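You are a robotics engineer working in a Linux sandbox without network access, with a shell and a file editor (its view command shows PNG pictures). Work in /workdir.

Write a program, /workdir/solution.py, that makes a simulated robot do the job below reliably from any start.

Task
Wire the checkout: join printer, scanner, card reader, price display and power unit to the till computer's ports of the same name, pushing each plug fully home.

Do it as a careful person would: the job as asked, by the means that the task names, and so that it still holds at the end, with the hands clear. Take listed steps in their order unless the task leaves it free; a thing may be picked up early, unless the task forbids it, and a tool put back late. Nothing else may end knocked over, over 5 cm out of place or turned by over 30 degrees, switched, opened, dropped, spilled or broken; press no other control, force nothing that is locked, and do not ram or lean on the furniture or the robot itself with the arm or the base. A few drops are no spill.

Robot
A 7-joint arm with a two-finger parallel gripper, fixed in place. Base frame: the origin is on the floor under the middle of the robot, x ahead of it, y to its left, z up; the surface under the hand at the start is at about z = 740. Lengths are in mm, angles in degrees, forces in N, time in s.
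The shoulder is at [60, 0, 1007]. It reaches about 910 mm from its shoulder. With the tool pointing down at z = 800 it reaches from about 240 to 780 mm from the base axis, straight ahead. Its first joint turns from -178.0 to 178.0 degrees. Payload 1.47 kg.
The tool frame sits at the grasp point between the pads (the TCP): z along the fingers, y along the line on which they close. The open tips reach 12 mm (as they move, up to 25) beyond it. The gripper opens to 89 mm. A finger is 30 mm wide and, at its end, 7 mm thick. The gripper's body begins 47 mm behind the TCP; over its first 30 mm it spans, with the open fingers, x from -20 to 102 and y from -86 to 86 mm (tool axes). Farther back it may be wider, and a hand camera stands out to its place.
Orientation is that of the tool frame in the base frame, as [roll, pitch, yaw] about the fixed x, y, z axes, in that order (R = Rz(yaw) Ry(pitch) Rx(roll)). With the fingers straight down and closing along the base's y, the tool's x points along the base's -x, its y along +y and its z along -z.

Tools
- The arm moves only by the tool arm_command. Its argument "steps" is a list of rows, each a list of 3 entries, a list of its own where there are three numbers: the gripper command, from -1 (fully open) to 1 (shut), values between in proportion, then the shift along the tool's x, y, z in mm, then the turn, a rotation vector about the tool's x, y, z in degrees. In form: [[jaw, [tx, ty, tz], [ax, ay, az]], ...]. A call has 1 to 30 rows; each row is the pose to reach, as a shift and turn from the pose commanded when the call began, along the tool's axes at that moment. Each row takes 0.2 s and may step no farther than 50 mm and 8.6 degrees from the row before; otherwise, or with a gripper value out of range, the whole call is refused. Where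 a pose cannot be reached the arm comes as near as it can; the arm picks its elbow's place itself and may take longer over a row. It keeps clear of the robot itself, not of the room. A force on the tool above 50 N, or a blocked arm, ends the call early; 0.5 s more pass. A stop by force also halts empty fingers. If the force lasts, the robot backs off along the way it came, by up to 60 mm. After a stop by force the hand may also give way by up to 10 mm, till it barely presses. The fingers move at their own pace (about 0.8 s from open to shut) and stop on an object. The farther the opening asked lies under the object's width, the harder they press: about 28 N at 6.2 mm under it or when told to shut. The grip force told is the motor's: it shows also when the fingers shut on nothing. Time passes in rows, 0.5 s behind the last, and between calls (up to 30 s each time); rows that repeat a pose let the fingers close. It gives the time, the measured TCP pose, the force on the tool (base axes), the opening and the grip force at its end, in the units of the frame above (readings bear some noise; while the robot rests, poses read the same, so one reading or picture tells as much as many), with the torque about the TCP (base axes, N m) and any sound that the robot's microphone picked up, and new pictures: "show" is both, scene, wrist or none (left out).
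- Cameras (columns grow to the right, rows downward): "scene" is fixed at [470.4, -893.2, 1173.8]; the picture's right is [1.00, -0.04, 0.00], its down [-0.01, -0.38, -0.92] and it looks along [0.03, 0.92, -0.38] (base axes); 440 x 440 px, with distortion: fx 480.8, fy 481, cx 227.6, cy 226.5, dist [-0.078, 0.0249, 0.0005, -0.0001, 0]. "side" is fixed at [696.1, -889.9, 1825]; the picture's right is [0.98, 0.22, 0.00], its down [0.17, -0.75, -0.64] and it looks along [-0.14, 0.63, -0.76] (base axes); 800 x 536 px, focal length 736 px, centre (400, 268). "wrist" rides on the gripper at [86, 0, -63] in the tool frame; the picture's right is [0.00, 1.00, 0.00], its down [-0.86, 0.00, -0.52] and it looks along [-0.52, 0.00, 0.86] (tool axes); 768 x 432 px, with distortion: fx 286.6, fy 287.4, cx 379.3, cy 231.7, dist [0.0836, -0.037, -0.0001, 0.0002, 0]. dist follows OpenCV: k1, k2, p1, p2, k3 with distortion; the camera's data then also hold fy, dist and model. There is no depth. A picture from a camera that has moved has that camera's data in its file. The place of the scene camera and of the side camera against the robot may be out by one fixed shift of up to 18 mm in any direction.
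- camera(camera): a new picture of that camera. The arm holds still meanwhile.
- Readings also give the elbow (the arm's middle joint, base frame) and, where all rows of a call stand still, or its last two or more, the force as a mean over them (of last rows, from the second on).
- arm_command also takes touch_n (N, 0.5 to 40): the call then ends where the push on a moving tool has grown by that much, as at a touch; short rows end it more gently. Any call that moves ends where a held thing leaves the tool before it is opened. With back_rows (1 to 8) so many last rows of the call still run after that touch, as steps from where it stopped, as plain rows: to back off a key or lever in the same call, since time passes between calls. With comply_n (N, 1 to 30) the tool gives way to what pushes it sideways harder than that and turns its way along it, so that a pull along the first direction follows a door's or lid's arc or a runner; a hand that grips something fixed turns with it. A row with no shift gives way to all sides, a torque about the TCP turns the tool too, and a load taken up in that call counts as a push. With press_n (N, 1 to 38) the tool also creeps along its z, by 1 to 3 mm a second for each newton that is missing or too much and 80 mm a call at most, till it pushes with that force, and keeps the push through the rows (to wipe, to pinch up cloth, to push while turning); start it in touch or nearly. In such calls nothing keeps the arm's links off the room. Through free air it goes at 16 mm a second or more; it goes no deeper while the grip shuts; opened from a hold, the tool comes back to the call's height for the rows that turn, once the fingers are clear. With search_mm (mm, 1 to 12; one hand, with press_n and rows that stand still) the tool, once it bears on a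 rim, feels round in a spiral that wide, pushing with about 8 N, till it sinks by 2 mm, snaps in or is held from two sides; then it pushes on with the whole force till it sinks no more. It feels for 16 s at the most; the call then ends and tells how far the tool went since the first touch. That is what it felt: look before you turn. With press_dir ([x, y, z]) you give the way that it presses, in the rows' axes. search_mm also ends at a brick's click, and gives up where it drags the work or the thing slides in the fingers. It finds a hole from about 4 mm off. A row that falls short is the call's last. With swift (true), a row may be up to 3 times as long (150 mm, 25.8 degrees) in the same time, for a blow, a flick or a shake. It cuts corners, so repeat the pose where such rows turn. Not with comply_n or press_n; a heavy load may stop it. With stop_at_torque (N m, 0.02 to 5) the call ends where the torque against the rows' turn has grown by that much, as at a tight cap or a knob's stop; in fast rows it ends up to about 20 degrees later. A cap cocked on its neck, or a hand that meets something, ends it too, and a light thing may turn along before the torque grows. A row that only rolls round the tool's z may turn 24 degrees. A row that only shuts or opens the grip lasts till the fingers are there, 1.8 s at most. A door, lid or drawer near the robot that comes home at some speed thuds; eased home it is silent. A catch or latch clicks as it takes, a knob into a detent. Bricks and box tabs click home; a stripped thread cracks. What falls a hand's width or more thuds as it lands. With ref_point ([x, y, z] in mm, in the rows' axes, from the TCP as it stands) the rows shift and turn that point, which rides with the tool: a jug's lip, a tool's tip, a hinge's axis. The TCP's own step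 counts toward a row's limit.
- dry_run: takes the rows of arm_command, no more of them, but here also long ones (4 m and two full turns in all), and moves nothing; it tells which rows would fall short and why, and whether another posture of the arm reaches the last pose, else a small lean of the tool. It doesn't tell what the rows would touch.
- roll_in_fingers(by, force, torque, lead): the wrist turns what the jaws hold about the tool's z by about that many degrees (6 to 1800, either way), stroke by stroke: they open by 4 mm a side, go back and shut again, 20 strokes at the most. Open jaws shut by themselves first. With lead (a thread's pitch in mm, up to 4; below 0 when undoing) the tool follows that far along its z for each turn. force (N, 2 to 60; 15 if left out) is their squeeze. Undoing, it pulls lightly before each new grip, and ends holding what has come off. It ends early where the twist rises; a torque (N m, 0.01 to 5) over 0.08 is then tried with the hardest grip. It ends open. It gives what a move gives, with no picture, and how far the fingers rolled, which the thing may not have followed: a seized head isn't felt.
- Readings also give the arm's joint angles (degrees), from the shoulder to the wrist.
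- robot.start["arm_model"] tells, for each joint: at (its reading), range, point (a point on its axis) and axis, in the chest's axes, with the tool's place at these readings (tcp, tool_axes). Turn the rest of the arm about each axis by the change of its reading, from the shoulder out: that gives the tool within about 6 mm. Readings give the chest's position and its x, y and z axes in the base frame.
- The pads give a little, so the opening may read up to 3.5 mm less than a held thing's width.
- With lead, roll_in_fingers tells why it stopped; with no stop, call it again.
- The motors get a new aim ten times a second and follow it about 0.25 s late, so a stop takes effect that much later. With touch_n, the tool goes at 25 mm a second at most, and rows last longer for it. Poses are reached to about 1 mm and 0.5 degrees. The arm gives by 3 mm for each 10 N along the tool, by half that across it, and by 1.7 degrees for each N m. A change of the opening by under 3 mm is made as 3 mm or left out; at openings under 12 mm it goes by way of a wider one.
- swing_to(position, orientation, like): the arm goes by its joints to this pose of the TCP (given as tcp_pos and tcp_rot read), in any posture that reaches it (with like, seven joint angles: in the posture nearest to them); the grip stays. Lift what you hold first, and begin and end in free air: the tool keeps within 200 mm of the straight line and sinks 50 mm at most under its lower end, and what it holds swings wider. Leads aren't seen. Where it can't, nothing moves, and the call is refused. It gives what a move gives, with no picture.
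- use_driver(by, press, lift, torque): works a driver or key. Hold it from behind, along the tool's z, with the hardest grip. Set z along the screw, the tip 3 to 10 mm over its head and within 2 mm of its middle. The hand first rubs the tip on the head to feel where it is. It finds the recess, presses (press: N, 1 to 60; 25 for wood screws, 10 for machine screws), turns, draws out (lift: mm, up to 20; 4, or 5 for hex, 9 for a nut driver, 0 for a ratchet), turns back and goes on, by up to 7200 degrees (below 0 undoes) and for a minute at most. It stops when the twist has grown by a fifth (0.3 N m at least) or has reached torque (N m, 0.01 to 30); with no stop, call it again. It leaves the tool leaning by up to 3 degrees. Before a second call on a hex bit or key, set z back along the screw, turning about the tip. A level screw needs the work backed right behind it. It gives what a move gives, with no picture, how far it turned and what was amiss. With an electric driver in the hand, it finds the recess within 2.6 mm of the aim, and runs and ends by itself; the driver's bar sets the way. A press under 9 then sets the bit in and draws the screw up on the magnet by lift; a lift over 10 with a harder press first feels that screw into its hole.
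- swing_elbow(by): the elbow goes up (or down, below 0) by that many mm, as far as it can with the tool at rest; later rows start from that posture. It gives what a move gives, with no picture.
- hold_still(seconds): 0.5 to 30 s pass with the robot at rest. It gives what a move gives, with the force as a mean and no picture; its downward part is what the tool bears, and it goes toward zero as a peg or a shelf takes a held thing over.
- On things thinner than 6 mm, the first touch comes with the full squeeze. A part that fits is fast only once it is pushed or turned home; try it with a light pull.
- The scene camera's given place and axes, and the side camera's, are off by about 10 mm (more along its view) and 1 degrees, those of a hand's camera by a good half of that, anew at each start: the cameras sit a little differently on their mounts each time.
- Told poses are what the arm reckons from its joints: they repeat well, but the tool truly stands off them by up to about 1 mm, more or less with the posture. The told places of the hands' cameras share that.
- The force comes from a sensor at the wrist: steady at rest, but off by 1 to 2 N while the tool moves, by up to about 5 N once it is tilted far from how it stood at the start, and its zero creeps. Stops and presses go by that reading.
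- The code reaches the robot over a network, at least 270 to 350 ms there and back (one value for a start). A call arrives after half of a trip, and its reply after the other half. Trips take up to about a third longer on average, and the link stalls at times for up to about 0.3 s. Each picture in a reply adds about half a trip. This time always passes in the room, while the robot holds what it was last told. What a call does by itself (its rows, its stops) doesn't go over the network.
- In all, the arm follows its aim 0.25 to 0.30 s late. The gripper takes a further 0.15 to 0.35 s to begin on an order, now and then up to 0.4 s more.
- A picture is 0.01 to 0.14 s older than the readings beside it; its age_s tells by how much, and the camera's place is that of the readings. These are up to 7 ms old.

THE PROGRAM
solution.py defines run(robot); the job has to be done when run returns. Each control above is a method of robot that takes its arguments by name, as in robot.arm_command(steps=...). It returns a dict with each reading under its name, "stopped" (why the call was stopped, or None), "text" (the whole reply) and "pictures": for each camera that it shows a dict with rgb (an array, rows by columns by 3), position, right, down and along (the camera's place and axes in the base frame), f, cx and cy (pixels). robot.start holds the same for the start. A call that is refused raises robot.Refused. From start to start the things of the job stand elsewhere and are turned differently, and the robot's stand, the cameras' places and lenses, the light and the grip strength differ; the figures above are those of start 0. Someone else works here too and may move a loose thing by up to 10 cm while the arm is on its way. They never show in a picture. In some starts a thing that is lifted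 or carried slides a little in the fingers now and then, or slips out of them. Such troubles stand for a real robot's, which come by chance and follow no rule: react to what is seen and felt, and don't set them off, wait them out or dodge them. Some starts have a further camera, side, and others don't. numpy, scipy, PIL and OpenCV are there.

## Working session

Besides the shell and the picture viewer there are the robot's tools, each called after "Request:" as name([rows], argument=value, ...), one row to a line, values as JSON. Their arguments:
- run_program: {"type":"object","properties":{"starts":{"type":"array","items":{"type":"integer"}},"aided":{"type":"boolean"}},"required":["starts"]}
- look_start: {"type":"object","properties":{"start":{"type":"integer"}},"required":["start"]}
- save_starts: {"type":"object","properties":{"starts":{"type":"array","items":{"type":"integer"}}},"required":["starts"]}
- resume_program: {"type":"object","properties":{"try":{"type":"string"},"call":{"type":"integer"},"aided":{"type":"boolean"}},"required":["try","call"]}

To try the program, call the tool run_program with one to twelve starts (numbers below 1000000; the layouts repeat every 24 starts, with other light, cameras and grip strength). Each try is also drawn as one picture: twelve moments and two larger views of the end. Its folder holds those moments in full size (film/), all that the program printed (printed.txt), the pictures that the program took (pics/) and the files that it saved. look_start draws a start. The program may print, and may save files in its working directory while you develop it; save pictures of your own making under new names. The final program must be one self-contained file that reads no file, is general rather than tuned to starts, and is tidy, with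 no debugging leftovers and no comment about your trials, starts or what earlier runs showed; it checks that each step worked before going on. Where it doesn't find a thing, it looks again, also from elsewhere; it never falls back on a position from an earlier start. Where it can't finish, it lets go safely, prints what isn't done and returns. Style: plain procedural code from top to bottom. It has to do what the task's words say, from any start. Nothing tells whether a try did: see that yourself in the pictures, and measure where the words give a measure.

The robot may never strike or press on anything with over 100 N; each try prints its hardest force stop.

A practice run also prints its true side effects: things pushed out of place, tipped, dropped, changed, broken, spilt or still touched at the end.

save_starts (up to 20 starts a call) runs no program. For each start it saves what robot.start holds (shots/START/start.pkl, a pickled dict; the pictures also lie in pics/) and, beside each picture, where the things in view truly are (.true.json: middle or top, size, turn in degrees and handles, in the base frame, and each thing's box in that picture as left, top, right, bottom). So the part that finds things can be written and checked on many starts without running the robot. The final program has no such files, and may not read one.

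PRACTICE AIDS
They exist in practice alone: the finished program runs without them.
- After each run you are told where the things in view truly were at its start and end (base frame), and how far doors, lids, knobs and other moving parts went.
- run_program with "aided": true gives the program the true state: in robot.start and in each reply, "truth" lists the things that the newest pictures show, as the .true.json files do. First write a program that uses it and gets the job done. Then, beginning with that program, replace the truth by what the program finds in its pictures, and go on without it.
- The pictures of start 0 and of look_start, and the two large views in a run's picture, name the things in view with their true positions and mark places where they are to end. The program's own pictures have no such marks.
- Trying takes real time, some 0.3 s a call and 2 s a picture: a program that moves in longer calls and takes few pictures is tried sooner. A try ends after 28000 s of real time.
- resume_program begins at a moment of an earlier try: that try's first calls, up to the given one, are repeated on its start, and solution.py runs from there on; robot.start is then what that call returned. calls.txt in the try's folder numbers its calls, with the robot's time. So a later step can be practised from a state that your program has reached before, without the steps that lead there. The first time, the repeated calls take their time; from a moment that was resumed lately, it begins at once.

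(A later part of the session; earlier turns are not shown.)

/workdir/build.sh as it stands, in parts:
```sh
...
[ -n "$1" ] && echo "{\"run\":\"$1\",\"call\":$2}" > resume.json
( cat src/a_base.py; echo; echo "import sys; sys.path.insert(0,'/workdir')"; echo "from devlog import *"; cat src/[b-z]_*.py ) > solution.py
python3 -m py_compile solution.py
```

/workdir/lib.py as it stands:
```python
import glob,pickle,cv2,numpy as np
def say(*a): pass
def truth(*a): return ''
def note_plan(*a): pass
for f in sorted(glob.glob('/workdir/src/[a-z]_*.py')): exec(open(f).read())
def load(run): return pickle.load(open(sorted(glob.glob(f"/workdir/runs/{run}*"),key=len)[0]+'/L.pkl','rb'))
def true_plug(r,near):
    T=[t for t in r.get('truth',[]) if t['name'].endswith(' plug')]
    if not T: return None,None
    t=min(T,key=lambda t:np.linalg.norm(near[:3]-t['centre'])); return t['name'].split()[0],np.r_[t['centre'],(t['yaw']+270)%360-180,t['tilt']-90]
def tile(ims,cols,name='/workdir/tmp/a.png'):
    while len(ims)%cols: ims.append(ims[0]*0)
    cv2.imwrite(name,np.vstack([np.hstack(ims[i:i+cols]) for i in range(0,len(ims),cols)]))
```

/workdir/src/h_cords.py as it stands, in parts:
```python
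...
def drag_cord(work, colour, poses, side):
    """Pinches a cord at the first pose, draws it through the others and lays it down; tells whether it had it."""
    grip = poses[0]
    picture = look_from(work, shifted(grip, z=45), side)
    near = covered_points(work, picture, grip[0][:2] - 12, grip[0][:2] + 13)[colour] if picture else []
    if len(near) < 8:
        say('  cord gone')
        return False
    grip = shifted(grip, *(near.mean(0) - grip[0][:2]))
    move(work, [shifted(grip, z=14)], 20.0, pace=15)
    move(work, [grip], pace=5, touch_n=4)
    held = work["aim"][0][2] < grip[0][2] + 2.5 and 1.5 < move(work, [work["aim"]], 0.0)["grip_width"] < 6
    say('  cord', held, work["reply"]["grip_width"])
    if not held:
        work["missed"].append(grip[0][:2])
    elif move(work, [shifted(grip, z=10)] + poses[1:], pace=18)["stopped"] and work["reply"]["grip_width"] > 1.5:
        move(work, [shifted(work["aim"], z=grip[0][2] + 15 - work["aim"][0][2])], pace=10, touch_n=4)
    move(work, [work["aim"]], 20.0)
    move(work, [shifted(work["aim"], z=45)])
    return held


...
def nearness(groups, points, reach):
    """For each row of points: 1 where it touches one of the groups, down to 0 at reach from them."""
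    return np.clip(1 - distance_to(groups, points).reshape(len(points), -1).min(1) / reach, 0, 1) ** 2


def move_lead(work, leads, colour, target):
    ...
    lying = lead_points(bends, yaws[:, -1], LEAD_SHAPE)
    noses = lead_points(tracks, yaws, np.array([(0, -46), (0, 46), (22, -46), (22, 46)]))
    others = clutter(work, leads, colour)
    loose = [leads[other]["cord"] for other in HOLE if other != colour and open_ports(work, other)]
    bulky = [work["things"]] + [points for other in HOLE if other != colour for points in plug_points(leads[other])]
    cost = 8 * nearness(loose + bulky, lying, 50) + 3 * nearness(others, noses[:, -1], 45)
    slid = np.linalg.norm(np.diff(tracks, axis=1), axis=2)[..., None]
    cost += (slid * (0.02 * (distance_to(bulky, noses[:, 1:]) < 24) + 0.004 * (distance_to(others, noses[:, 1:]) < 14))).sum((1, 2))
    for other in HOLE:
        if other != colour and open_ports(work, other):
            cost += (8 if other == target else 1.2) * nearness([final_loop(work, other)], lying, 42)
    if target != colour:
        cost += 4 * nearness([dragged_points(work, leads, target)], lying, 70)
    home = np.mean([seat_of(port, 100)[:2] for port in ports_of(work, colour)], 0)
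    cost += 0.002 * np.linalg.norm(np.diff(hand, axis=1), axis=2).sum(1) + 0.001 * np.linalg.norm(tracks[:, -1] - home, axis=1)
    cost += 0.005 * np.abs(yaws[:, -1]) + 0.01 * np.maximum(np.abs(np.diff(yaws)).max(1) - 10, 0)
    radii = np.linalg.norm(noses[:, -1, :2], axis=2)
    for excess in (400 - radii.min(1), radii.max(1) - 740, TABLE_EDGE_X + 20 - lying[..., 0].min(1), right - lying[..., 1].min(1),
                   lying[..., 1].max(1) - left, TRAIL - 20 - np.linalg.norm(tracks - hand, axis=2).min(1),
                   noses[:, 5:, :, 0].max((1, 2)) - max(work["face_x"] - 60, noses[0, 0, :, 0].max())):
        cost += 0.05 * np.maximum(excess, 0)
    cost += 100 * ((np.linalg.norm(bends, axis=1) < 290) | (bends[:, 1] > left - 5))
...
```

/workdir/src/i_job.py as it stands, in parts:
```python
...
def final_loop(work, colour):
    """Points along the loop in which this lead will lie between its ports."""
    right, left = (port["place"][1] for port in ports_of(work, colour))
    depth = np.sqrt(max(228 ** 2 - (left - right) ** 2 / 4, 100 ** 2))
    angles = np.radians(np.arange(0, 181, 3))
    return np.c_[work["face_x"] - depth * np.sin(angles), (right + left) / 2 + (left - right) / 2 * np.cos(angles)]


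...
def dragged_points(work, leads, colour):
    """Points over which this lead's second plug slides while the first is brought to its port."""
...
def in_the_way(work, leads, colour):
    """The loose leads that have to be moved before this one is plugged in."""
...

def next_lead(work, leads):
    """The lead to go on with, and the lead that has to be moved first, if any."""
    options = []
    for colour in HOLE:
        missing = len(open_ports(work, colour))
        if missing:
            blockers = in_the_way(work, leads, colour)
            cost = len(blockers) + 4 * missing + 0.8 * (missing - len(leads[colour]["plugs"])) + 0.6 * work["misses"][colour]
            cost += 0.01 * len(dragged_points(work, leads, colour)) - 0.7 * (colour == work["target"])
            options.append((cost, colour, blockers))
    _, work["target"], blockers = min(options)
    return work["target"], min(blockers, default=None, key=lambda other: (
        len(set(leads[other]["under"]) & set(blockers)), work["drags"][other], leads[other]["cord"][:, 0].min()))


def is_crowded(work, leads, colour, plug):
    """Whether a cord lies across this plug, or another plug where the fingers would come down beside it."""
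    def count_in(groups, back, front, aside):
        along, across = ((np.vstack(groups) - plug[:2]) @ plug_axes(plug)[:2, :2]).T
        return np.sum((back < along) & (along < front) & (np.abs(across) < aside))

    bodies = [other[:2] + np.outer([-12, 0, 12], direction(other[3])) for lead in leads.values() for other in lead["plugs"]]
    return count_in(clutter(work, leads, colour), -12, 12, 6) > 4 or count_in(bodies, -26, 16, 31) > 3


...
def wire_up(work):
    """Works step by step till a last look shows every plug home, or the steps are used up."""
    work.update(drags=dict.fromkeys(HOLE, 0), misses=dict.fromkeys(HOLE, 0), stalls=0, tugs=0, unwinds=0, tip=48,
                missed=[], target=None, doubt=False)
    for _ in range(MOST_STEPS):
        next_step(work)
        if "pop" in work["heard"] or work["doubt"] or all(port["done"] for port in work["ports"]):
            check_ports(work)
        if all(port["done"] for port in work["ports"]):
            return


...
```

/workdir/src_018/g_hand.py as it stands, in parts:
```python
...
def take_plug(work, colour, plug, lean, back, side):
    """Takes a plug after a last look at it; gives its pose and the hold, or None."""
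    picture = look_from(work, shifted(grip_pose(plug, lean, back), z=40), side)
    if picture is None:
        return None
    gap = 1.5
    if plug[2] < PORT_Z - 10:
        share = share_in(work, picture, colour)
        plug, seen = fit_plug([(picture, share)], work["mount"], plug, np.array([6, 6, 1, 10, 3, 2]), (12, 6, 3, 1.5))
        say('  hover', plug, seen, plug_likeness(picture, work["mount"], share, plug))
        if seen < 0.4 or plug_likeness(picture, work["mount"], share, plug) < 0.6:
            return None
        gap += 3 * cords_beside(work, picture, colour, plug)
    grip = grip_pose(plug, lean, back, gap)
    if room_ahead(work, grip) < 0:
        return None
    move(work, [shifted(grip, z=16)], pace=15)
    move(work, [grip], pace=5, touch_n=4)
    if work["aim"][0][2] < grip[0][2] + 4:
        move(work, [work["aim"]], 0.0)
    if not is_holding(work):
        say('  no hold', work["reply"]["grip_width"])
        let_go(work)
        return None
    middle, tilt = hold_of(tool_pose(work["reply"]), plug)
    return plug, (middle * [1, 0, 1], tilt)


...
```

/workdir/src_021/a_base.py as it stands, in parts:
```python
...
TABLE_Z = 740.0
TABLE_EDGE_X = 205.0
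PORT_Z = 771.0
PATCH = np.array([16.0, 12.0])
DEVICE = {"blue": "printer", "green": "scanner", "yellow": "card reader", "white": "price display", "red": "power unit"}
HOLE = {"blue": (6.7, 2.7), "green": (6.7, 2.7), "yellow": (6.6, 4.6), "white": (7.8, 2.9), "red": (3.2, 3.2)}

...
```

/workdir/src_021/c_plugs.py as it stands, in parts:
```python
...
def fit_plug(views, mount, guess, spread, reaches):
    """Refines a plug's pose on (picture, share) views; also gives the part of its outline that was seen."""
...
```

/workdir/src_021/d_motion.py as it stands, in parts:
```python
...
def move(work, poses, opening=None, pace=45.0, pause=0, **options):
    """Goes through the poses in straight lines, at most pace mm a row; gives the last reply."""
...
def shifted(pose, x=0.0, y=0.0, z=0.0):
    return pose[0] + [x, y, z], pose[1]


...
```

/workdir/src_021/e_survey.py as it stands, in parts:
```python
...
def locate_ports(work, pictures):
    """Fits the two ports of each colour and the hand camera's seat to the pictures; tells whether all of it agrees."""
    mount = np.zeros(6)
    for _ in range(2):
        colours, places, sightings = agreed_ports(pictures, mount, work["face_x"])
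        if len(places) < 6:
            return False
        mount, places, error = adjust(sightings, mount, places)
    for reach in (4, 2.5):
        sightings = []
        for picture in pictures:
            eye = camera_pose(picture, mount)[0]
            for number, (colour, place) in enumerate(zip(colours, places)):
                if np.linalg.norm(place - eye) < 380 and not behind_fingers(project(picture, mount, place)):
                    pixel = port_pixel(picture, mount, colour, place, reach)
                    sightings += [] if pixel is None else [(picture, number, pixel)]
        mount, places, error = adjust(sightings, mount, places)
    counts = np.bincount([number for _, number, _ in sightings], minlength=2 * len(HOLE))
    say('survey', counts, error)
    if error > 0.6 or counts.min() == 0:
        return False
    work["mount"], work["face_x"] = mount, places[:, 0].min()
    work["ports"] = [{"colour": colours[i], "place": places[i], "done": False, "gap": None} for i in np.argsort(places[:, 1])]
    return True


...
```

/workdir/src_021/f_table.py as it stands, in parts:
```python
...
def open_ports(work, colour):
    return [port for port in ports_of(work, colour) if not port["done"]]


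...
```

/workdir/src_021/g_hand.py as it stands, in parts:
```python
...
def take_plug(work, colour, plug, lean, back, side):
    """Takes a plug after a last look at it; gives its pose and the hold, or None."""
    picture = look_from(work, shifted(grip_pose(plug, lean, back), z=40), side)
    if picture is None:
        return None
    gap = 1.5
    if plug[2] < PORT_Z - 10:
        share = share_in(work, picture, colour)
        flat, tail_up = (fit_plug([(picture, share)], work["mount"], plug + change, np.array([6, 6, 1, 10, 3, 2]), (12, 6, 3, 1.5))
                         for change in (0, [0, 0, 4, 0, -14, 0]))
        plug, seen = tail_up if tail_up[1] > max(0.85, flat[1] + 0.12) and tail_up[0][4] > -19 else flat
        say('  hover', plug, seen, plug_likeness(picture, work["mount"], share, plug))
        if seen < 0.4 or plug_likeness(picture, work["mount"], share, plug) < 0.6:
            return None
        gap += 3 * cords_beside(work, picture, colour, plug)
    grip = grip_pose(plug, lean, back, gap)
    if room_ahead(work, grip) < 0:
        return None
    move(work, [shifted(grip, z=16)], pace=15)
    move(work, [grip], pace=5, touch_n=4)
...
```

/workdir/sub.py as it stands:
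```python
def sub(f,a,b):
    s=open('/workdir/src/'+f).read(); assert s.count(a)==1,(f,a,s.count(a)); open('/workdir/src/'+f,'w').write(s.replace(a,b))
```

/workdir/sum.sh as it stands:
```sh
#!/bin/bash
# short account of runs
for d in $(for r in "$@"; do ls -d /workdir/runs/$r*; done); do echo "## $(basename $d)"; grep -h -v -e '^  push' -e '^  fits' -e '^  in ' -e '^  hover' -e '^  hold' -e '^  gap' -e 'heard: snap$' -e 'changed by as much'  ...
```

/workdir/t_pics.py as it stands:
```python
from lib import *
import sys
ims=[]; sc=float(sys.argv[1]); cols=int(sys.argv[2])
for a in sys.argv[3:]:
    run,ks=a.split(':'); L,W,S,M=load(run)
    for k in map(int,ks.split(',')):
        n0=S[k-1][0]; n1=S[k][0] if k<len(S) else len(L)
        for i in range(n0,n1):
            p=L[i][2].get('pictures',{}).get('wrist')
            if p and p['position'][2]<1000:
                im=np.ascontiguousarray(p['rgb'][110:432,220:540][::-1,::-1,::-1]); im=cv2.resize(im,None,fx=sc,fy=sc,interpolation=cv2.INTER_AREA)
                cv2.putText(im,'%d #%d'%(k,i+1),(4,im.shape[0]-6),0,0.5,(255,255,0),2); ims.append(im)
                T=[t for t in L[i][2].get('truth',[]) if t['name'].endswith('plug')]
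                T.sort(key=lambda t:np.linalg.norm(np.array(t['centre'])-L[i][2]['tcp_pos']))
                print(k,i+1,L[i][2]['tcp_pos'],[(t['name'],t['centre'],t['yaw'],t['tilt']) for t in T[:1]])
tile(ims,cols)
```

View /workdir/tmp/a.png

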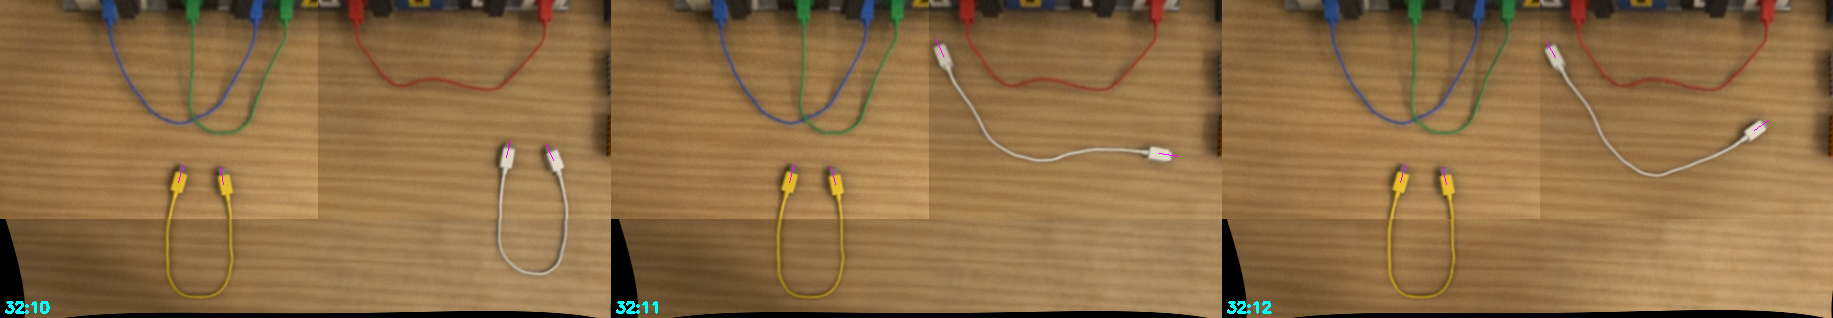

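```bash
cd /workdir && rm -rf src_021b; cp -r src src_021b; python3 - <<'EOF'
from sub import sub
sub('g_hand.py','''        flat, tail_up = (fit_plug([(picture, share)], work["mount"], plug + change, np.array([6, 6, 1, 10, 3, 2]), (12, 6, 3, 1.5))
                         for change in (0, [0, 0, 4, 0, -14, 0]))
        plug, seen = tail_up if tail_up[1] > max(0.85, flat[1] + 0.12) and tail_up[0][4] > -19 else flat
''','''        plug, seen = fit_plug([(picture, share)], work["mount"], plug, np.array([6, 6, 1, 10, 3, 2]), (12, 6, 3, 1.5))
''')
sub('h_cords.py','''    if not held:
        work["missed"].append(grip[0][:2])
    elif move(work, [shifted(grip, z=10)] + poses[1:], pace=18)["stopped"] and work["reply"]["grip_width"] > 1.5:
        move(work, [shifted(work["aim"], z=grip[0][2] + 15 - work["aim"][0][2])], pace=10, touch_n=4)
''','''    if held:
        move(work, [shifted(grip, z=10)] + poses[1:], pace=18)
        above = work["aim"][0][2] - grip[0][2]
        if above > 20 and work["reply"]["grip_width"] > 1.5:
            move(work, [shifted(work["aim"], z=15 - above)], pace=10, touch_n=4)
    else:
        work["missed"].append(grip[0][:2])
''')
sub('h_cords.py','''    for other in HOLE:
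        if other != colour and open_ports(work, other):
            cost += (8 if other == target else 1.2) * nearness([final_loop(work, other)], lying, 42)
    if target != colour:
        cost += 4 * nearness([dragged_points(work, leads, target)], lying, 70)
''','''    for other in ORDER[:ORDER.index(colour)]:
        if open_ports(work, other):
            cost += (8 if other == target else 4) * nearness([final_loop(work, other)], lying, 42)
            cost += (4 if other == target else 1) * nearness([dragged_points(work, leads, other)], lying, 70)
''')
s=open('src/i_job.py').read()
a=s.index('def next_lead('); b=s.index('def is_crowded(')
s=s[:a]+'''def next_lead(work, leads):
    """The next lead in the job's order, passing over one that is stuck, and the lead to be moved first, if any."""
    colour = min((name for name in ORDER if open_ports(work, name)), key=lambda name: work["misses"][name] // 8)
    blockers = in_the_way(work, leads, colour)
    return colour, min(blockers, default=None, key=lambda other: (
        len(set(leads[other]["under"]) & set(blockers)), work["drags"][other], leads[other]["cord"][:, 0].min()))


'''+s[b:]
s=s.replace(' target=None,','')
open('src/i_job.py','w').write(s)
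sub('a_base.py','HOLE = {','ORDER = list(DEVICE)\nHOLE = {')
sub('a_base.py','PORT_Z = 771.0','PORT_Z = TABLE_Z + 31')
EOF
sed -i 's/ in HOLE/ in ORDER/g; s/len(HOLE)/len(ORDER)/g; s/fromkeys(HOLE/fromkeys(ORDER/g' src/*.py; grep -n HOLE src/*.py | cut -c1-110; ./build.sh
```

```text
src/a_base.py:18:HOLE = {"blue": (6.7, 2.7), "green": (6.7, 2.7), "yellow": (6.6, 4.6), "white": (7.8, 2.9), "
src/b_ports.py:55:            for half in (PATCH, HOLE[colour]):
```

Request:
run_program(starts=[48,49,50,51,52,53,54,55], aided=true)

```text
start 48: the program ran to its end; ended at 725 s after 345 calls; force stops 0; side effects: none; picture: runs/022_start48/film.png
truly, at the start (base frame, mm): blue lead middle [473.0, 233.0, 743.0]; blue plug middle [599.0, 212.0, 746.0], turned -121.0 degrees; blue plug middle [550.0, 130.0, 746.0], turned -121.0 degrees; green lead middle [409.0, -72.0, 743.0]; green plug middle [528.0, -31.0, 747.0], turned -102.0 degrees; green plug middle [526.0, -127.0, 746.0], turned -92.0 degrees; yellow lead middle [538.0, -4.0, 743.0]; yellow plug middle [661.0, 45.0, 746.0], turned -82.0 degrees; yellow plug middle [657.0, -50.0, 746.0], turned -90.0 degrees; white lead middle [490.0, -416.0, 743.0]; white plug middle [563.0, -310.0, 746.0], turned -57.0 degrees; white plug middle [616.0, -390.0, 746.0], turned -57.0 degrees; red lead middle [559.0, 29.0, 744.0]; red plug middle [671.0, 90.0, 746.0], turned -83.0 degrees; red plug middle [684.0, -6.0, 746.0], turned -83.0 degrees
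truly, at the end (base frame, mm): blue lead middle [590.0, 169.0, 754.0]; blue plug middle [696.0, 285.0, 771.0], turned -90.0 degrees; blue plug middle [696.0, 57.0, 770.0], turned -90.0 degrees; green lead middle [581.0, 88.0, 753.0]; green plug middle [695.0, 155.0, 771.0], turned -90.0 degrees; green plug middle [696.0, 11.0, 770.0], turned -90.0 degrees; yellow lead middle [586.0, -136.0, 752.0]; yellow plug middle [698.0, -35.0, 770.0], turned -90.0 degrees; yellow plug middle [698.0, -225.0, 770.0], turned -90.0 degrees; white lead middle [593.0, -200.0, 755.0]; white plug middle [696.0, -81.0, 771.0], turned -89.0 degrees; white plug middle [696.0, -325.0, 771.0], turned -91.0 degrees; red lead middle [606.0, -276.0, 754.0]; red plug middle [696.0, -127.0, 770.0], turned -89.0 degrees; red plug middle [697.0, -422.0, 770.0], turned -90.0 degrees
All ten plugs are home.

start 49: the program ran to its end; ended at 763 s after 375 calls; force stops 0; side effects: none; picture: runs/022_start49/film.png
truly, at the start (base frame, mm): blue lead middle [531.0, 372.0, 743.0]; blue plug middle [654.0, 409.0, 746.0], turned -95.0 degrees; blue plug middle [645.0, 313.0, 746.0], turned -95.0 degrees; green lead middle [434.0, -36.0, 743.0]; green plug middle [536.0, 43.0, 747.0], turned -71.0 degrees; green plug middle [561.0, -48.0, 746.0], turned -74.0 degrees; yellow lead middle [469.0, 146.0, 743.0]; yellow plug middle [573.0, 233.0, 746.0], turned -68.0 degrees; yellow plug middle [591.0, 139.0, 747.0], turned -66.0 degrees; white lead middle [473.0, -181.0, 743.0]; white plug middle [583.0, -115.0, 746.0], turned -81.0 degrees; white plug middle [598.0, -210.0, 746.0], turned -81.0 degrees; red lead middle [544.0, 55.0, 743.0]; red plug middle [669.0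, 86.0, 746.0], turned -96.0 degrees; red plug middle [656.0, -9.0, 746.0], turned -98.0 degrees
truly, at the end (base frame, mm): blue lead middle [590.0, 273.0, 753.0]; blue plug middle [696.0, 385.0, 771.0], turned -89.0 degrees; blue plug middle [696.0, 158.0, 770.0], turned -90.0 degrees; green lead middle [582.0, 188.0, 754.0]; green plug middle [696.0, 255.0, 771.0], turned -89.0 degrees; green plug middle [696.0, 111.0, 771.0], turned -90.0 degrees; yellow lead middle [586.0, -35.0, 752.0]; yellow plug middle [698.0, 65.0, 771.0], turned -90.0 degrees; yellow plug middle [698.0, -125.0, 770.0], turned -90.0 degrees; white lead middle [593.0, -103.0, 754.0]; white plug middle [695.0, 19.0, 771.0], turned -89.0 degrees; white plug middle [696.0, -225.0, 771.0], turned -91.0 degrees; red lead middle [607.0, -175.0, 754.0]; red plug middle [696.0, -27.0, 770.0], turned -90.0 degrees; red plug middle [696.0, -322.0, 770.0], turned -90.0 degrees
All ten plugs are home.

start 50: the program ran to its end; ended at 695 s after 337 calls; force stops 0; side effects: none; picture: runs/022_start50/film.png
truly, at the start (base frame, mm): blue lead middle [439.0, 180.0, 743.0]; blue plug middle [554.0, 237.0, 746.0], turned -86.0 degrees; blue plug middle [561.0, 141.0, 746.0], turned -86.0 degrees; green lead middle [530.0, -194.0, 743.0]; green plug middle [648.0, -146.0, 746.0], turned -90.0 degrees; green plug middle [649.0, -242.0, 746.0], turned -90.0 degrees; yellow lead middle [457.0, -40.0, 744.0]; yellow plug middle [549.0, 51.0, 746.0], turned -67.0 degrees; yellow plug middle [588.0, -37.0, 746.0], turned -69.0 degrees; white lead middle [532.0, -368.0, 743.0]; white plug middle [660.0, -360.0, 746.0], turned -108.0 degrees; white plug middle [630.0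, -451.0, 746.0], turned -108.0 degrees; red lead middle [553.0, -32.0, 743.0]; red plug middle [672.0, 25.0, 746.0], turned -86.0 degrees; red plug middle [670.0, -72.0, 746.0], turned -83.0 degrees
truly, at the end (base frame, mm): blue lead middle [590.0, 173.0, 754.0]; blue plug middle [696.0, 285.0, 771.0], turned -89.0 degrees; blue plug middle [695.0, 58.0, 771.0], turned -90.0 degrees; green lead middle [582.0, 81.0, 754.0]; green plug middle [696.0, 155.0, 771.0], turned -90.0 degrees; green plug middle [696.0, 12.0, 771.0], turned -90.0 degrees; yellow lead middle [586.0, -134.0, 752.0]; yellow plug middle [698.0, -35.0, 770.0], turned -90.0 degrees; yellow plug middle [698.0, -225.0, 770.0], turned -90.0 degrees; white lead middle [594.0, -203.0, 754.0]; white plug middle [696.0, -81.0, 771.0], turned -89.0 degrees; white plug middle [696.0, -325.0, 771.0], turned -90.0 degrees; red lead middle [606.0, -273.0, 756.0]; red plug middle [696.0, -127.0, 771.0], turned -90.0 degrees; red plug middle [696.0, -422.0, 771.0], turned -90.0 degrees
All ten plugs are home.

start 51: the program ran to its end; ended at 661 s after 335 calls; force stops 0; side effects: none; picture: runs/022_start51/film.png
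truly, at the start (base frame, mm): blue lead middle [553.0, 194.0, 743.0]; blue plug middle [627.0, 299.0, 746.0], turned -57.0 degrees; blue plug middle [679.0, 218.0, 746.0], turned -57.0 degrees; green lead middle [511.0, -177.0, 743.0]; green plug middle [640.0, -189.0, 746.0], turned -118.0 degrees; green plug middle [595.0, -274.0, 746.0], turned -118.0 degrees; yellow lead middle [531.0, 66.0, 743.0]; yellow plug middle [632.0, 147.0, 746.0], turned -73.0 degrees; yellow plug middle [660.0, 55.0, 746.0], turned -73.0 degrees; white lead middle [511.0, -398.0, 743.0]; white plug middle [621.0, -332.0, 746.0], turned -81.0 degrees; white plug middle [636.0, -426.0, 746.0], turned -81.0 degrees; red lead middle [497.0, -63.0, 743.0]; red plug middle [621.0, -33.0, 746.0], turned -97.0 degrees; red plug middle [609.0, -128.0, 746.0], turned -102.0 degrees; orange gum box middle [508.0, -560.0, 758.0], turned -92.0 degrees
truly, at the end (base frame, mm): blue lead middle [590.0, 173.0, 753.0]; blue plug middle [696.0, 285.0, 770.0], turned -89.0 degrees; blue plug middle [696.0, 58.0, 770.0], turned -90.0 degrees; green lead middle [582.0, 79.0, 753.0]; green plug middle [696.0, 155.0, 770.0], turned -90.0 degrees; green plug middle [696.0, 11.0, 771.0], turned -89.0 degrees; yellow lead middle [586.0, -134.0, 752.0]; yellow plug middle [698.0, -35.0, 770.0], turned -90.0 degrees; yellow plug middle [698.0, -225.0, 770.0], turned -90.0 degrees; white lead middle [593.0, -202.0, 754.0]; white plug middle [696.0, -81.0, 771.0], turned -90.0 degrees; white plug middle [696.0, -325.0, 771.0], turned -90.0 degrees; red lead middle [606.0, -272.0, 755.0]; red plug middle [696.0, -127.0, 770.0], turned -90.0 degrees; red plug middle [696.0, -422.0, 770.0], turned -90.0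 degrees
All ten plugs are home.

start 52: the program ran to its end; ended at 746 s after 352 calls; force stops 0; side effects: none; picture: runs/022_start52/film.png
truly, at the start (base frame, mm): blue lead middle [513.0, 227.0, 743.0]; blue plug middle [622.0, 295.0, 746.0], turned -80.0 degrees; blue plug middle [639.0, 201.0, 746.0], turned -80.0 degrees; green lead middle [414.0, -102.0, 743.0]; green plug middle [541.0, -83.0, 746.0], turned -104.0 degrees; green plug middle [518.0, -177.0, 746.0], turned -104.0 degrees; yellow lead middle [511.0, 68.0, 743.0]; yellow plug middle [623.0, 135.0, 746.0], turned -81.0 degrees; yellow plug middle [638.0, 40.0, 746.0], turned -81.0 degrees; white lead middle [416.0, -271.0, 743.0]; white plug middle [542.0, -254.0, 746.0], turned -104.0 degrees; white plug middle [519.0, -347.0, 746.0], turned -104.0 degrees; red lead middle [541.0, -208.0, 745.0]; red plug middle [646.0, -137.0, 746.0], turned -81.0 degrees; red plug middle [661.0, -231.0, 746.0], turned -81.0 degrees
truly, at the end (base frame, mm): blue lead middle [590.0, 120.0, 753.0]; blue plug middle [695.0, 235.0, 771.0], turned -89.0 degrees; blue plug middle [696.0, 8.0, 770.0], turned -90.0 degrees; green lead middle [581.0, 38.0, 754.0]; green plug middle [696.0, 105.0, 771.0], turned -90.0 degrees; green plug middle [696.0, -39.0, 771.0], turned -90.0 degrees; yellow lead middle [586.0, -184.0, 752.0]; yellow plug middle [698.0, -85.0, 771.0], turned -90.0 degrees; yellow plug middle [698.0, -275.0, 770.0], turned -90.0 degrees; white lead middle [595.0, -251.0, 754.0]; white plug middle [696.0, -131.0, 771.0], turned -90.0 degrees; white plug middle [696.0, -374.0, 770.0], turned -91.0 degrees; red lead middle [607.0, -323.0, 754.0]; red plug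 middle [696.0, -177.0, 770.0], turned -90.0 degrees; red plug middle [697.0, -472.0, 771.0], turned -90.0 degrees
All ten plugs are home.

start 53: the program ran to its end; ended at 680 s after 314 calls; force stops 0; side effects: none; picture: runs/022_start53/film.png
truly, at the start (base frame, mm): blue lead middle [437.0, 378.0, 744.0]; blue plug middle [550.0, 433.0, 746.0], turned -84.0 degrees; blue plug middle [560.0, 348.0, 747.0], turned -87.0 degrees; green lead middle [534.0, -5.0, 743.0]; green plug middle [652.0, 29.0, 746.0], turned -90.0 degrees; green plug middle [651.0, -65.0, 746.0], turned -103.0 degrees; yellow lead middle [547.0, 359.0, 743.0]; yellow plug middle [676.0, 366.0, 746.0], turned -108.0 degrees; yellow plug middle [646.0, 274.0, 746.0], turned -108.0 degrees; white lead middle [544.0, -128.0, 743.0]; white plug middle [674.0, -116.0, 746.0], turned -101.0 degrees; white plug middle [643.0, -205.0, 746.0], turned -111.0 degrees; red lead middle [513.0, 167.0, 743.0]; red plug middle [627.0, 225.0, 746.0], turned -85.0 degrees; red plug middle [636.0, 130.0, 746.0], turned -85.0 degrees
truly, at the end (base frame, mm): blue lead middle [590.0, 374.0, 752.0]; blue plug middle [696.0, 485.0, 770.0], turned -88.0 degrees; blue plug middle [696.0, 258.0, 771.0], turned -91.0 degrees; green lead middle [582.0, 279.0, 753.0]; green plug middle [696.0, 355.0, 770.0], turned -90.0 degrees; green plug middle [696.0, 211.0, 771.0], turned -90.0 degrees; yellow lead middle [585.0, 66.0, 751.0]; yellow plug middle [697.0, 165.0, 770.0], turned -90.0 degrees; yellow plug middle [698.0, -25.0, 770.0], turned -90.0 degrees; white lead middle [593.0, -2.0, 754.0]; white plug middle [696.0, 119.0, 771.0], turned -89.0 degrees; white plug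 middle [695.0, -125.0, 771.0], turned -91.0 degrees; red lead middle [606.0, -75.0, 754.0]; red plug middle [696.0, 73.0, 770.0], turned -90.0 degrees; red plug middle [696.0, -222.0, 770.0], turned -90.0 degrees; orange gum box middle [508.0, -360.0, 758.0], turned -92.0 degrees
All ten plugs are home.

start 54: the program ran to its end; ended at 1234 s after 678 calls; force stops 1, the hardest at 50 N; side effects: none; picture: runs/022_start54/film.png
truly, at the start (base frame, mm): blue lead middle [526.0, 327.0, 743.0]; blue plug middle [652.0, 308.0, 746.0], turned -121.0 degrees; blue plug middle [603.0, 225.0, 746.0], turned -121.0 degrees; green lead middle [451.0, -157.0, 743.0]; green plug middle [524.0, -52.0, 747.0], turned -57.0 degrees; green plug middle [577.0, -132.0, 746.0], turned -57.0 degrees; yellow lead middle [541.0, 108.0, 743.0]; yellow plug middle [667.0, 142.0, 746.0], turned -97.0 degrees; yellow plug middle [655.0, 46.0, 746.0], turned -97.0 degrees; white lead middle [509.0, -304.0, 743.0]; white plug middle [637.0, -318.0, 746.0], turned -118.0 degrees; white plug middle [592.0, -402.0, 746.0], turned -118.0 degrees; red lead middle [567.0, -79.0, 746.0]; red plug middle [688.0, -66.0, 746.0], turned -99.0 degrees; red plug middle [673.0, -161.0, 746.0], turned -99.0 degrees
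truly, at the end (base frame, mm): blue lead middle [591.0, 173.0, 750.0]; blue plug middle [696.0, 285.0, 770.0], turned -89.0 degrees; blue plug middle [696.0, 58.0, 769.0], turned -92.0 degrees; green lead middle [634.0, -9.0, 767.0]; green plug middle [696.0, 154.0, 770.0], turned -85.0 degrees; green plug middle [622.0, -24.0, 751.0], turned 8.0 degrees; yellow lead middle [587.0, -134.0, 752.0]; yellow plug middle [697.0, -35.0, 770.0], turned -89.0 degrees; yellow plug middle [698.0, -225.0, 770.0], turned -90.0 degrees; white lead middle [593.0, -195.0, 752.0]; white plug middle [696.0, -81.0, 770.0], turned -90.0 degrees; white plug middle [696.0, -324.0, 770.0], turned -92.0 degrees; red lead middle [586.0, -303.0, 754.0]; red plug middle [696.0, -422.0, 770.0], turned -91.0 degrees; red plug middle [565.0, -156.0, 749.0], turned 18.0 degrees
Not done: not joined to the till: scanner, power unit

start 55: the program ran to its end; ended at 765 s after 362 calls; force stops 0; side effects: none; picture: runs/022_start55/film.png
truly, at the start (base frame, mm): blue lead middle [492.0, 351.0, 743.0]; blue plug middle [620.0, 351.0, 746.0], turned -112.0 degrees; blue plug middle [584.0, 262.0, 746.0], turned -112.0 degrees; green lead middle [554.0, -192.0, 743.0]; green plug middle [648.0, -105.0, 746.0], turned -69.0 degrees; green plug middle [682.0, -194.0, 746.0], turned -69.0 degrees; yellow lead middle [547.0, 178.0, 744.0]; yellow plug middle [664.0, 233.0, 746.0], turned -85.0 degrees; yellow plug middle [671.0, 137.0, 746.0], turned -85.0 degrees; white lead middle [420.0, -225.0, 743.0]; white plug middle [543.0, -190.0, 747.0], turned -96.0 degrees; white plug middle [533.0, -285.0, 746.0], turned -96.0 degrees; red lead middle [510.0, 76.0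, 743.0]; red plug middle [635.0, 70.0, 746.0], turned -117.0 degrees; red plug middle [600.0, -19.0, 746.0], turned -114.0 degrees
truly, at the end (base frame, mm): blue lead middle [590.0, 223.0, 753.0]; blue plug middle [696.0, 335.0, 770.0], turned -89.0 degrees; blue plug middle [696.0, 107.0, 771.0], turned -90.0 degrees; green lead middle [581.0, 129.0, 755.0]; green plug middle [696.0, 205.0, 771.0], turned -90.0 degrees; green plug middle [696.0, 61.0, 771.0], turned -90.0 degrees; yellow lead middle [585.0, -75.0, 751.0]; yellow plug middle [697.0, 15.0, 770.0], turned -90.0 degrees; yellow plug middle [699.0, -175.0, 770.0], turned -90.0 degrees; white lead middle [594.0, -149.0, 754.0]; white plug middle [696.0, -31.0, 770.0], turned -89.0 degrees; white plug middle [696.0, -275.0, 771.0], turned -90.0 degrees; red lead middle [607.0, -224.0, 753.0]; red plug middle [696.0, -76.0, 770.0], turned -91.0 degrees; red plug middle [697.0, -372.0, 770.0], turned -90.0 degrees
All ten plugs are home.
```

```bash
cd /workdir; ./sum.sh 022_ | sed 's/survey \[[0-9 ]*\] //g'; python3 maps.py 0.5 4 022_start54:2,3,4,5,6,7,8,9,10,11,12,13
```

```text
## 022_start48
0.15 P19 [2] park-gb [3] park-rb [4] park-yb [5] b>56 #83 [686.8, 57.1, 794.9] F [-0.5, 0.7, -0.1] w 18.70 the tool went since the first touch: [5.1, 0.3, -1.0] stopped in row 3: it sank and bears again [6] b>284 [7] g>153 [8] g>10 [9] y>-225 [10] y>-36 [11] w>-81 [12] w>-326 [13] regrip-r [14] r>-422 [15] r>-128 end calls 344 clock 721.40 real 747 cpu 47 done rwyrwygbgb 

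## 022_start49
0.21 P19 [2] unwind-y [3] park-gb [4] park-rb [5] park-yb [6] b>385 [7] b>157 [8] g>255 [9] g>111 [10] park-wy [11] y>-125 [12] y>65 [13] w>-225 [14] w>18 [15] regrip-r [16] r>-322 [17] r>-27 end calls 374 clock 759.40 real 784 cpu 50 done rwyrwygbgb 

## 022_start50
0.24 P18 [2] b>285 [3] b>57 [4] park-yg [5] park-rg [6] g>155 [7] g>11 [8] y>-223 [9] y>-33 [10] w>-79 [11] regrip-w [12] w>-323 [13] r>-125 [14] regrip-r [15] r>-420 end calls 336 clock 691.20 real 695 cpu 43 done rwyrwygbgb 

## 022_start51
0.15 P19 [2] park-yb [3] b>286 [4] b>58 [5] g>156 [6] g>12 [7] park-ry [8] y>-223 #161 [452.5, 83.7, 899.0] F [-0.8, 0.2, -0.2] w 0.00 heard: thud stopped in row 13: the held thing left the tool [9] y>-223 [10] y>-33 [11] w>-79 [12] w>-323 [13] r>-125 [14] regrip-r [15] r>-420 end calls 334 clock 657.30 real 671 cpu 43 done rwyrwygbgb 

## 022_start52
0.42 P18 [2] park-yb [3] b>7 #53 [684.6, 7.0, 794.5] F [-6.1, -3.5, -3.5] w 18.80 the tool went since the first touch: [3.1, -0.3, 0.3] [4] b>235 [5] park-rg [6] g>105 [7] g>-38 [8] y>-274 [9] y>-84 [10] tug-w [11] w>-375 [12] w>-131 [13] w>-131 [14] r>-177 [15] regrip-r [16] r>-472 end calls 351 clock 742.40 real 760 cpu 46 done rwyrwygbgb 

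## 022_start53
0.25 P18 [2] park-bb [3] park-yb [4] b>485 #68 [680.6, 485.8, 793.3] F [-1.5, 2.7, 1.6] w 19.20 the tool went since the first touch: [5.5, -2.3, -2.4] [5] b>257 [6] park-rg [7] g>355 [8] g>211 [9] y>-23 [10] y>165 [11] w>120 [12] w>-123 [13] r>-220 [14] r>74 end calls 313 clock 676.00 real 710 cpu 44 done rwyrwygbgb 

## 022_start54
0.27 P18 [2] park-yb [3] b>285 [4] b>57 [5] g>155 [6] g>11 #128 [689.2, 11.3, 804.7] F [-8.6, 1.8, -0.9] w 19.20 the tool went since the first touch: [3.3, -2.2, 3.8] [7] park-rg cord False 20.00 [8] park-rg cord False 20.00 [9] park-rn [10] g>11 [11] y>-224 [12] y>-34 [13] y>-224 [14] w>-80 [15] w>-324 [16] [17] [18] tug-r cord False 20.00 [19] [20] [21] tug-r cord False 20.00 [22] [23] [24] tug-r cord False 20.00 [25] [26] [27] tug-r cord False 20.00 [28] [29] [30] tug-r cord False 20.00 [31] [32] [33] tug-r [34] tug-r cord False 19.70 [35] tug-r cord False 19.20 [36] regrip-r no hold 32.40 [37] tug-r [38] regrip-r [39] tug-r [40] r>-421 [41] r>-126 lay flat -48 [42] r>-126 #601 [610.3, -87.4, 847.0] F [-0.8, -0.3, -0.2] w 18.90 heard: pop stopped in row 10: the force on the tool passed its limit at 50 N (the readings a reopened green 11.31 None [43] plan green [626.2 -22.3 746.5 -250.7] 11.31 False None [44] plan green [626.3 -21.7 746.5 -252] 11.31 False None [45] [46] plan green [626.6 -21.4 746.5 -251.3] 11.31 False None [47] plan green [626.4 -21.2 746.5 -252.5] 11.31 False None [48] [49] plan green [626 -28.2 746.5 -255.3] 11.31 False None [50] plan green [626.4 -21.7 746.5 -251.6] 11.31 False None [51] tug-r end calls 677 clock 1228.40 real 1184 cpu 74 done rwy-wy-bgb 

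## 022_start55
0.14 P19 [2] unwind-r [3] park-yb [4] park-rb [5] b>334 [6] b>106 [7] park-wg [8] g>204 [9] plan green [671.8 -148.4 746.5 -67.7] 60.54 False None [10] plan green [671.7 -148.8 746.5 -67.9] 60.54 False None [11] tug-g [12] g>60 [13] y>14 [14] y>-175 [15] w>-31 [16] w>-275 [17] r>-372 [18] r>-77 end calls 361 clock 761.20 real 748 cpu 59 done rwyrwygbgb 
```

View /workdir/tmp/a.png

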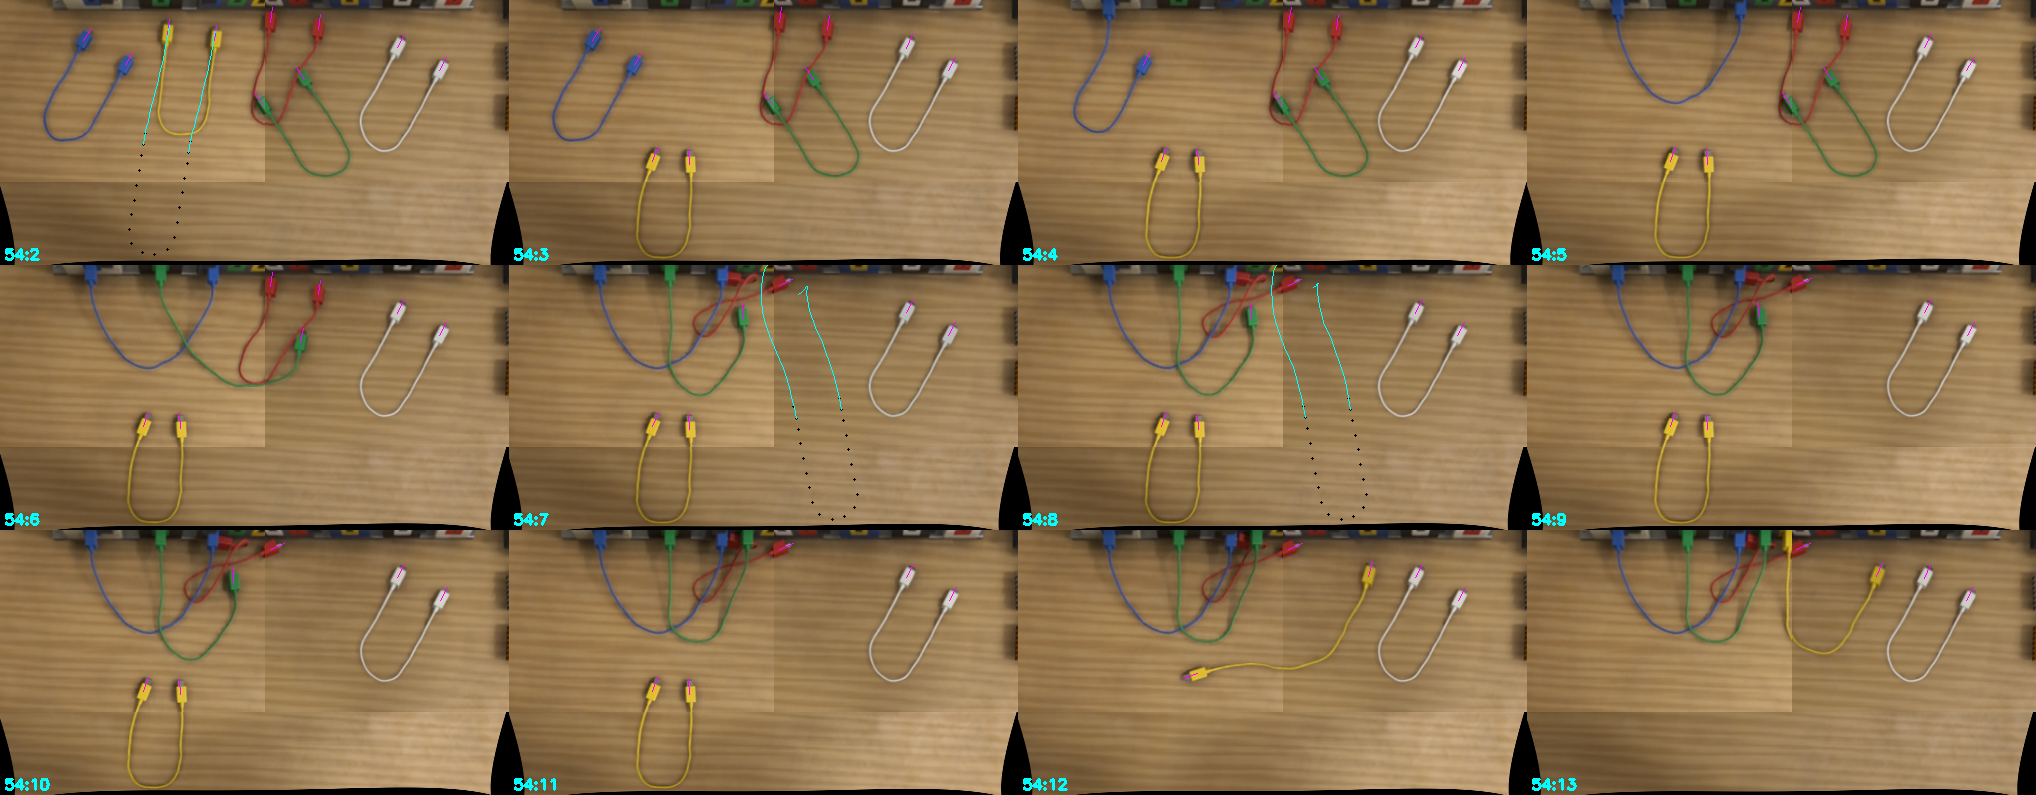

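```bash
cd /workdir && sed -n '/== step 6 /,/== step 7 /p' runs/022_start54/log.txt | grep -v '  push' | cut -c1-170; python3 - <<'EOF'
from lib import *
L,W,S,M=load('022_start54')
print([(i+1,L[i][2]['grip_width'],L[i][2]['tcp_pos'][2]) for i in range(S[5][0],S[5][0]+8)])
ims=[L[i][2]['pictures']['wrist']['rgb'][::-1,::-1,::-1] for i in range(S[5][0],S[6][0]) if L[i][2].get('pictures') and L[i][2]['tcp_pos'][2]<950]
tile(ims,2)
EOF
```

```text
== step 6 call 113 g:(579,-126,-11) y:(412,189,-21)(407,114,3) w:(639,-319,-27)(593,-404,-28) r:(675,-161,-9)(691,-66,-9) g/b
plan green [579.1 -126.4 746.5 -11.3] 11.31 True (15, 0, 1)
  hover [578.8 -126.4 746.1 -12.4 0.9 0.2] 0.93 1.3855187
  fits [68.1 56.1 61 54.2 56.1 29.3 47.6]
  hold [-0.3 0 30.4] 14.41 [-1.3 -0.9 30.2] 12.47 [668 43.9 802.8 1.7] [665 43 804 -2 -1]
  in [4.9 -1.2 0.2] [-8.0, 1.7, 2.2]
  #128 [689.2, 11.3, 804.7] F [-8.6, 1.8, -0.9] w 19.20 the tool went since the first touch: [3.3, -2.2, 3.8]
  #145 [629.5, 10.7, 781.1] F [-0.8, -0.1, 0.5] w 18.90 stopped in row 4: the force on the tool changed by as much as was asked; the commanded pose now lies on the row's 
== step 7 call 154 g:(628,10,-1) y:(411,189,-22)(407,115,3) w:(639,-319,-27)(594,-404,-28) r:(695,-65,-66) g/b
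[(114, 32.1, 809.0), (115, 32.1, 788.3), (116, 32.1, 772.5), (117, 19.7, 775.3), (118, 19.7, 831.8), (119, 19.7, 799.6), (120, 19.7, 800.9), (121, 19.7, 799.6)]Traceback (most recent call last):
  File "<stdin>", line 4, in <module>
KeyError: 'tcp_pos'
```

View /workdir/tmp/a.png

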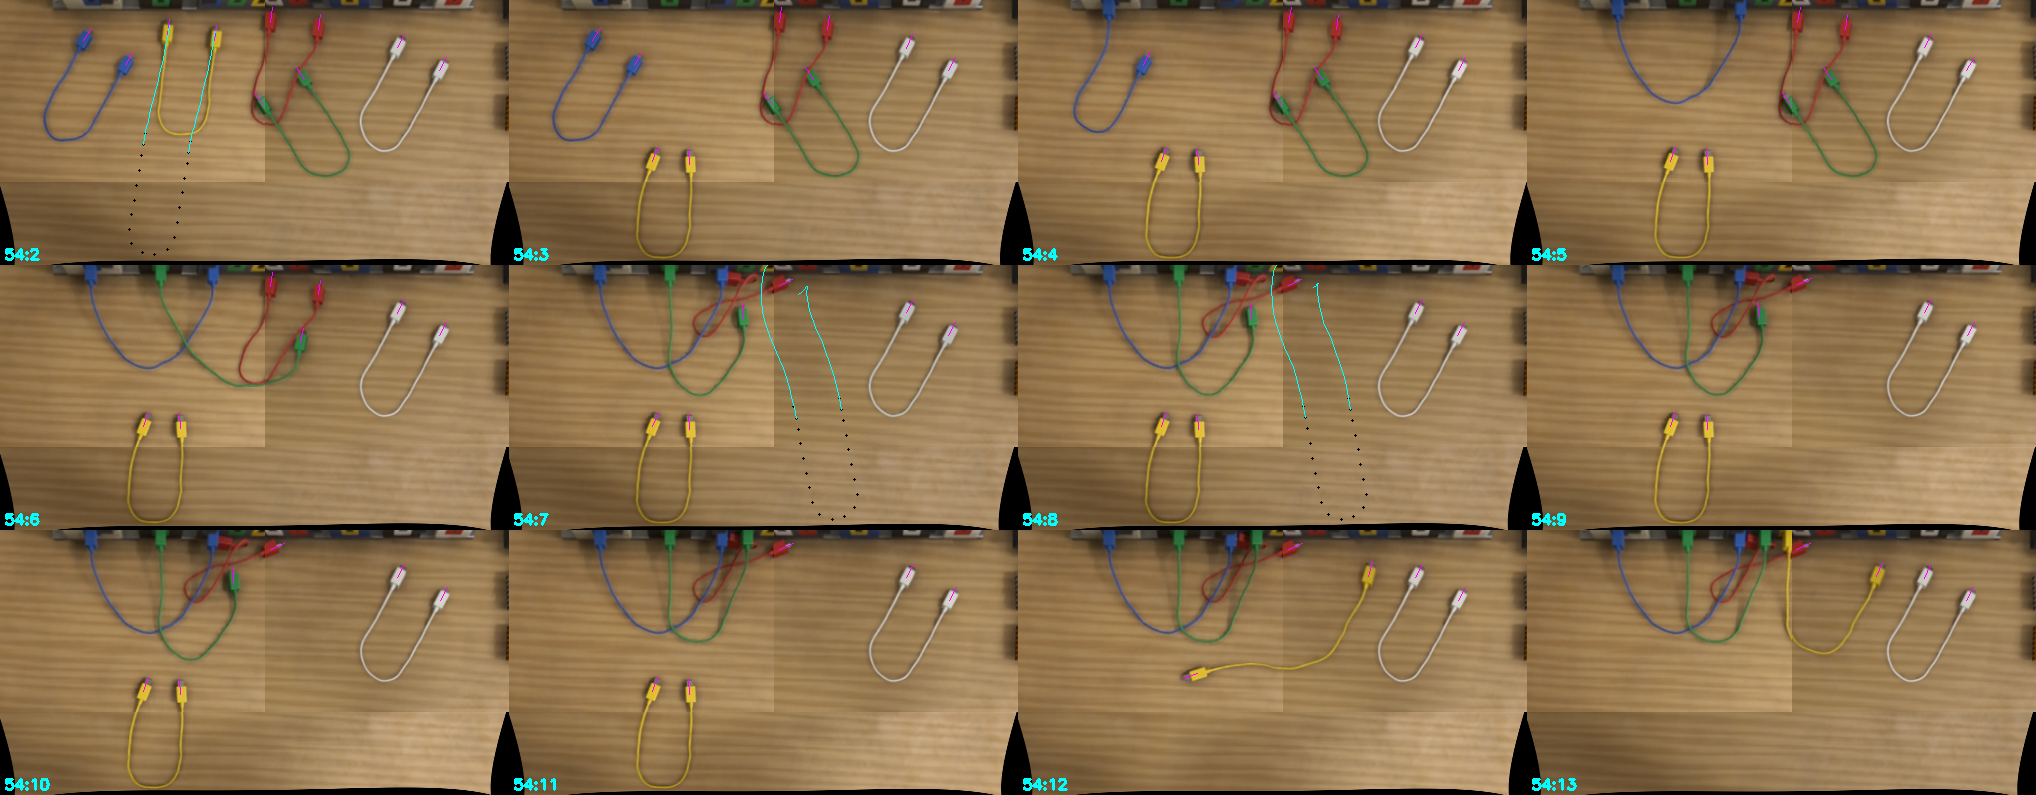

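```bash
cd /workdir && python3 t_pics.py 1.4 2 022_start54:6 | cut -c1-150; grep -h -o "" /dev/null; python3 - <<'EOF'
from lib import *
import collections
w=[]
for d in sorted(glob.glob('runs/022*')):
    L,W,S,M=load(d[5:])
    ws=[L[i+1][2]['grip_width'] for i in range(len(L)-1) if L[i][0]=='arm_command' and L[i+1][0]=='arm_command' and L[i][1]['steps'][0][0]==1 and L[i-1][0]=='arm_command' and L[i-1][1]['steps'][0][0]<0.9 and 17<L[i+1][2]['grip_width']<22]
    print(d[5:],ws)
EOF
```

```text
6 114 [569.3, -124.8, 809.0] [('green plug', [577.0, -126.0, 746.0], -102.0, 90)]
6 118 [659.3, 44.8, 831.8] [('green plug', [665.0, 43.0, 804.0], -92.0, 89)]
022_start48 [19.1, 19.1, 18.7, 19.1, 18.7, 18.7, 18.7, 19.1, 19.1, 18.7, 19.1]
022_start49 [19.2, 19.2, 19.2, 18.9, 19.2, 19.2, 19.2, 18.9, 19.2, 19.2, 19.2, 19.2]
022_start50 [18.9, 19.1, 18.9, 19.1, 18.9, 19.1, 18.9, 18.9, 19.1, 19.1, 18.9, 19.1]
022_start51 [18.9, 18.9, 18.9, 19.2, 19.2, 19.2, 18.9, 19.2, 19.2, 19.2, 19.2]
022_start52 [18.8, 19.1, 19.1, 19.1, 19.1, 19.1, 18.8, 18.8, 18.8, 18.8, 19.1, 18.8]
022_start53 [19.2, 19.2, 19.2, 19.2, 19.2, 19.2, 19.2, 19.2, 18.8, 19.2]
022_start54 [19.2, 19.2, 18.9, 19.7, 18.9, 18.9, 19.2, 18.9, 18.9, 18.9, 19.2, 18.9, 18.9]
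022_start55 [19.1, 18.8, 19.1, 18.8, 19.1, 18.8, 19.1, 18.8, 19.1, 18.8, 19.1]
```

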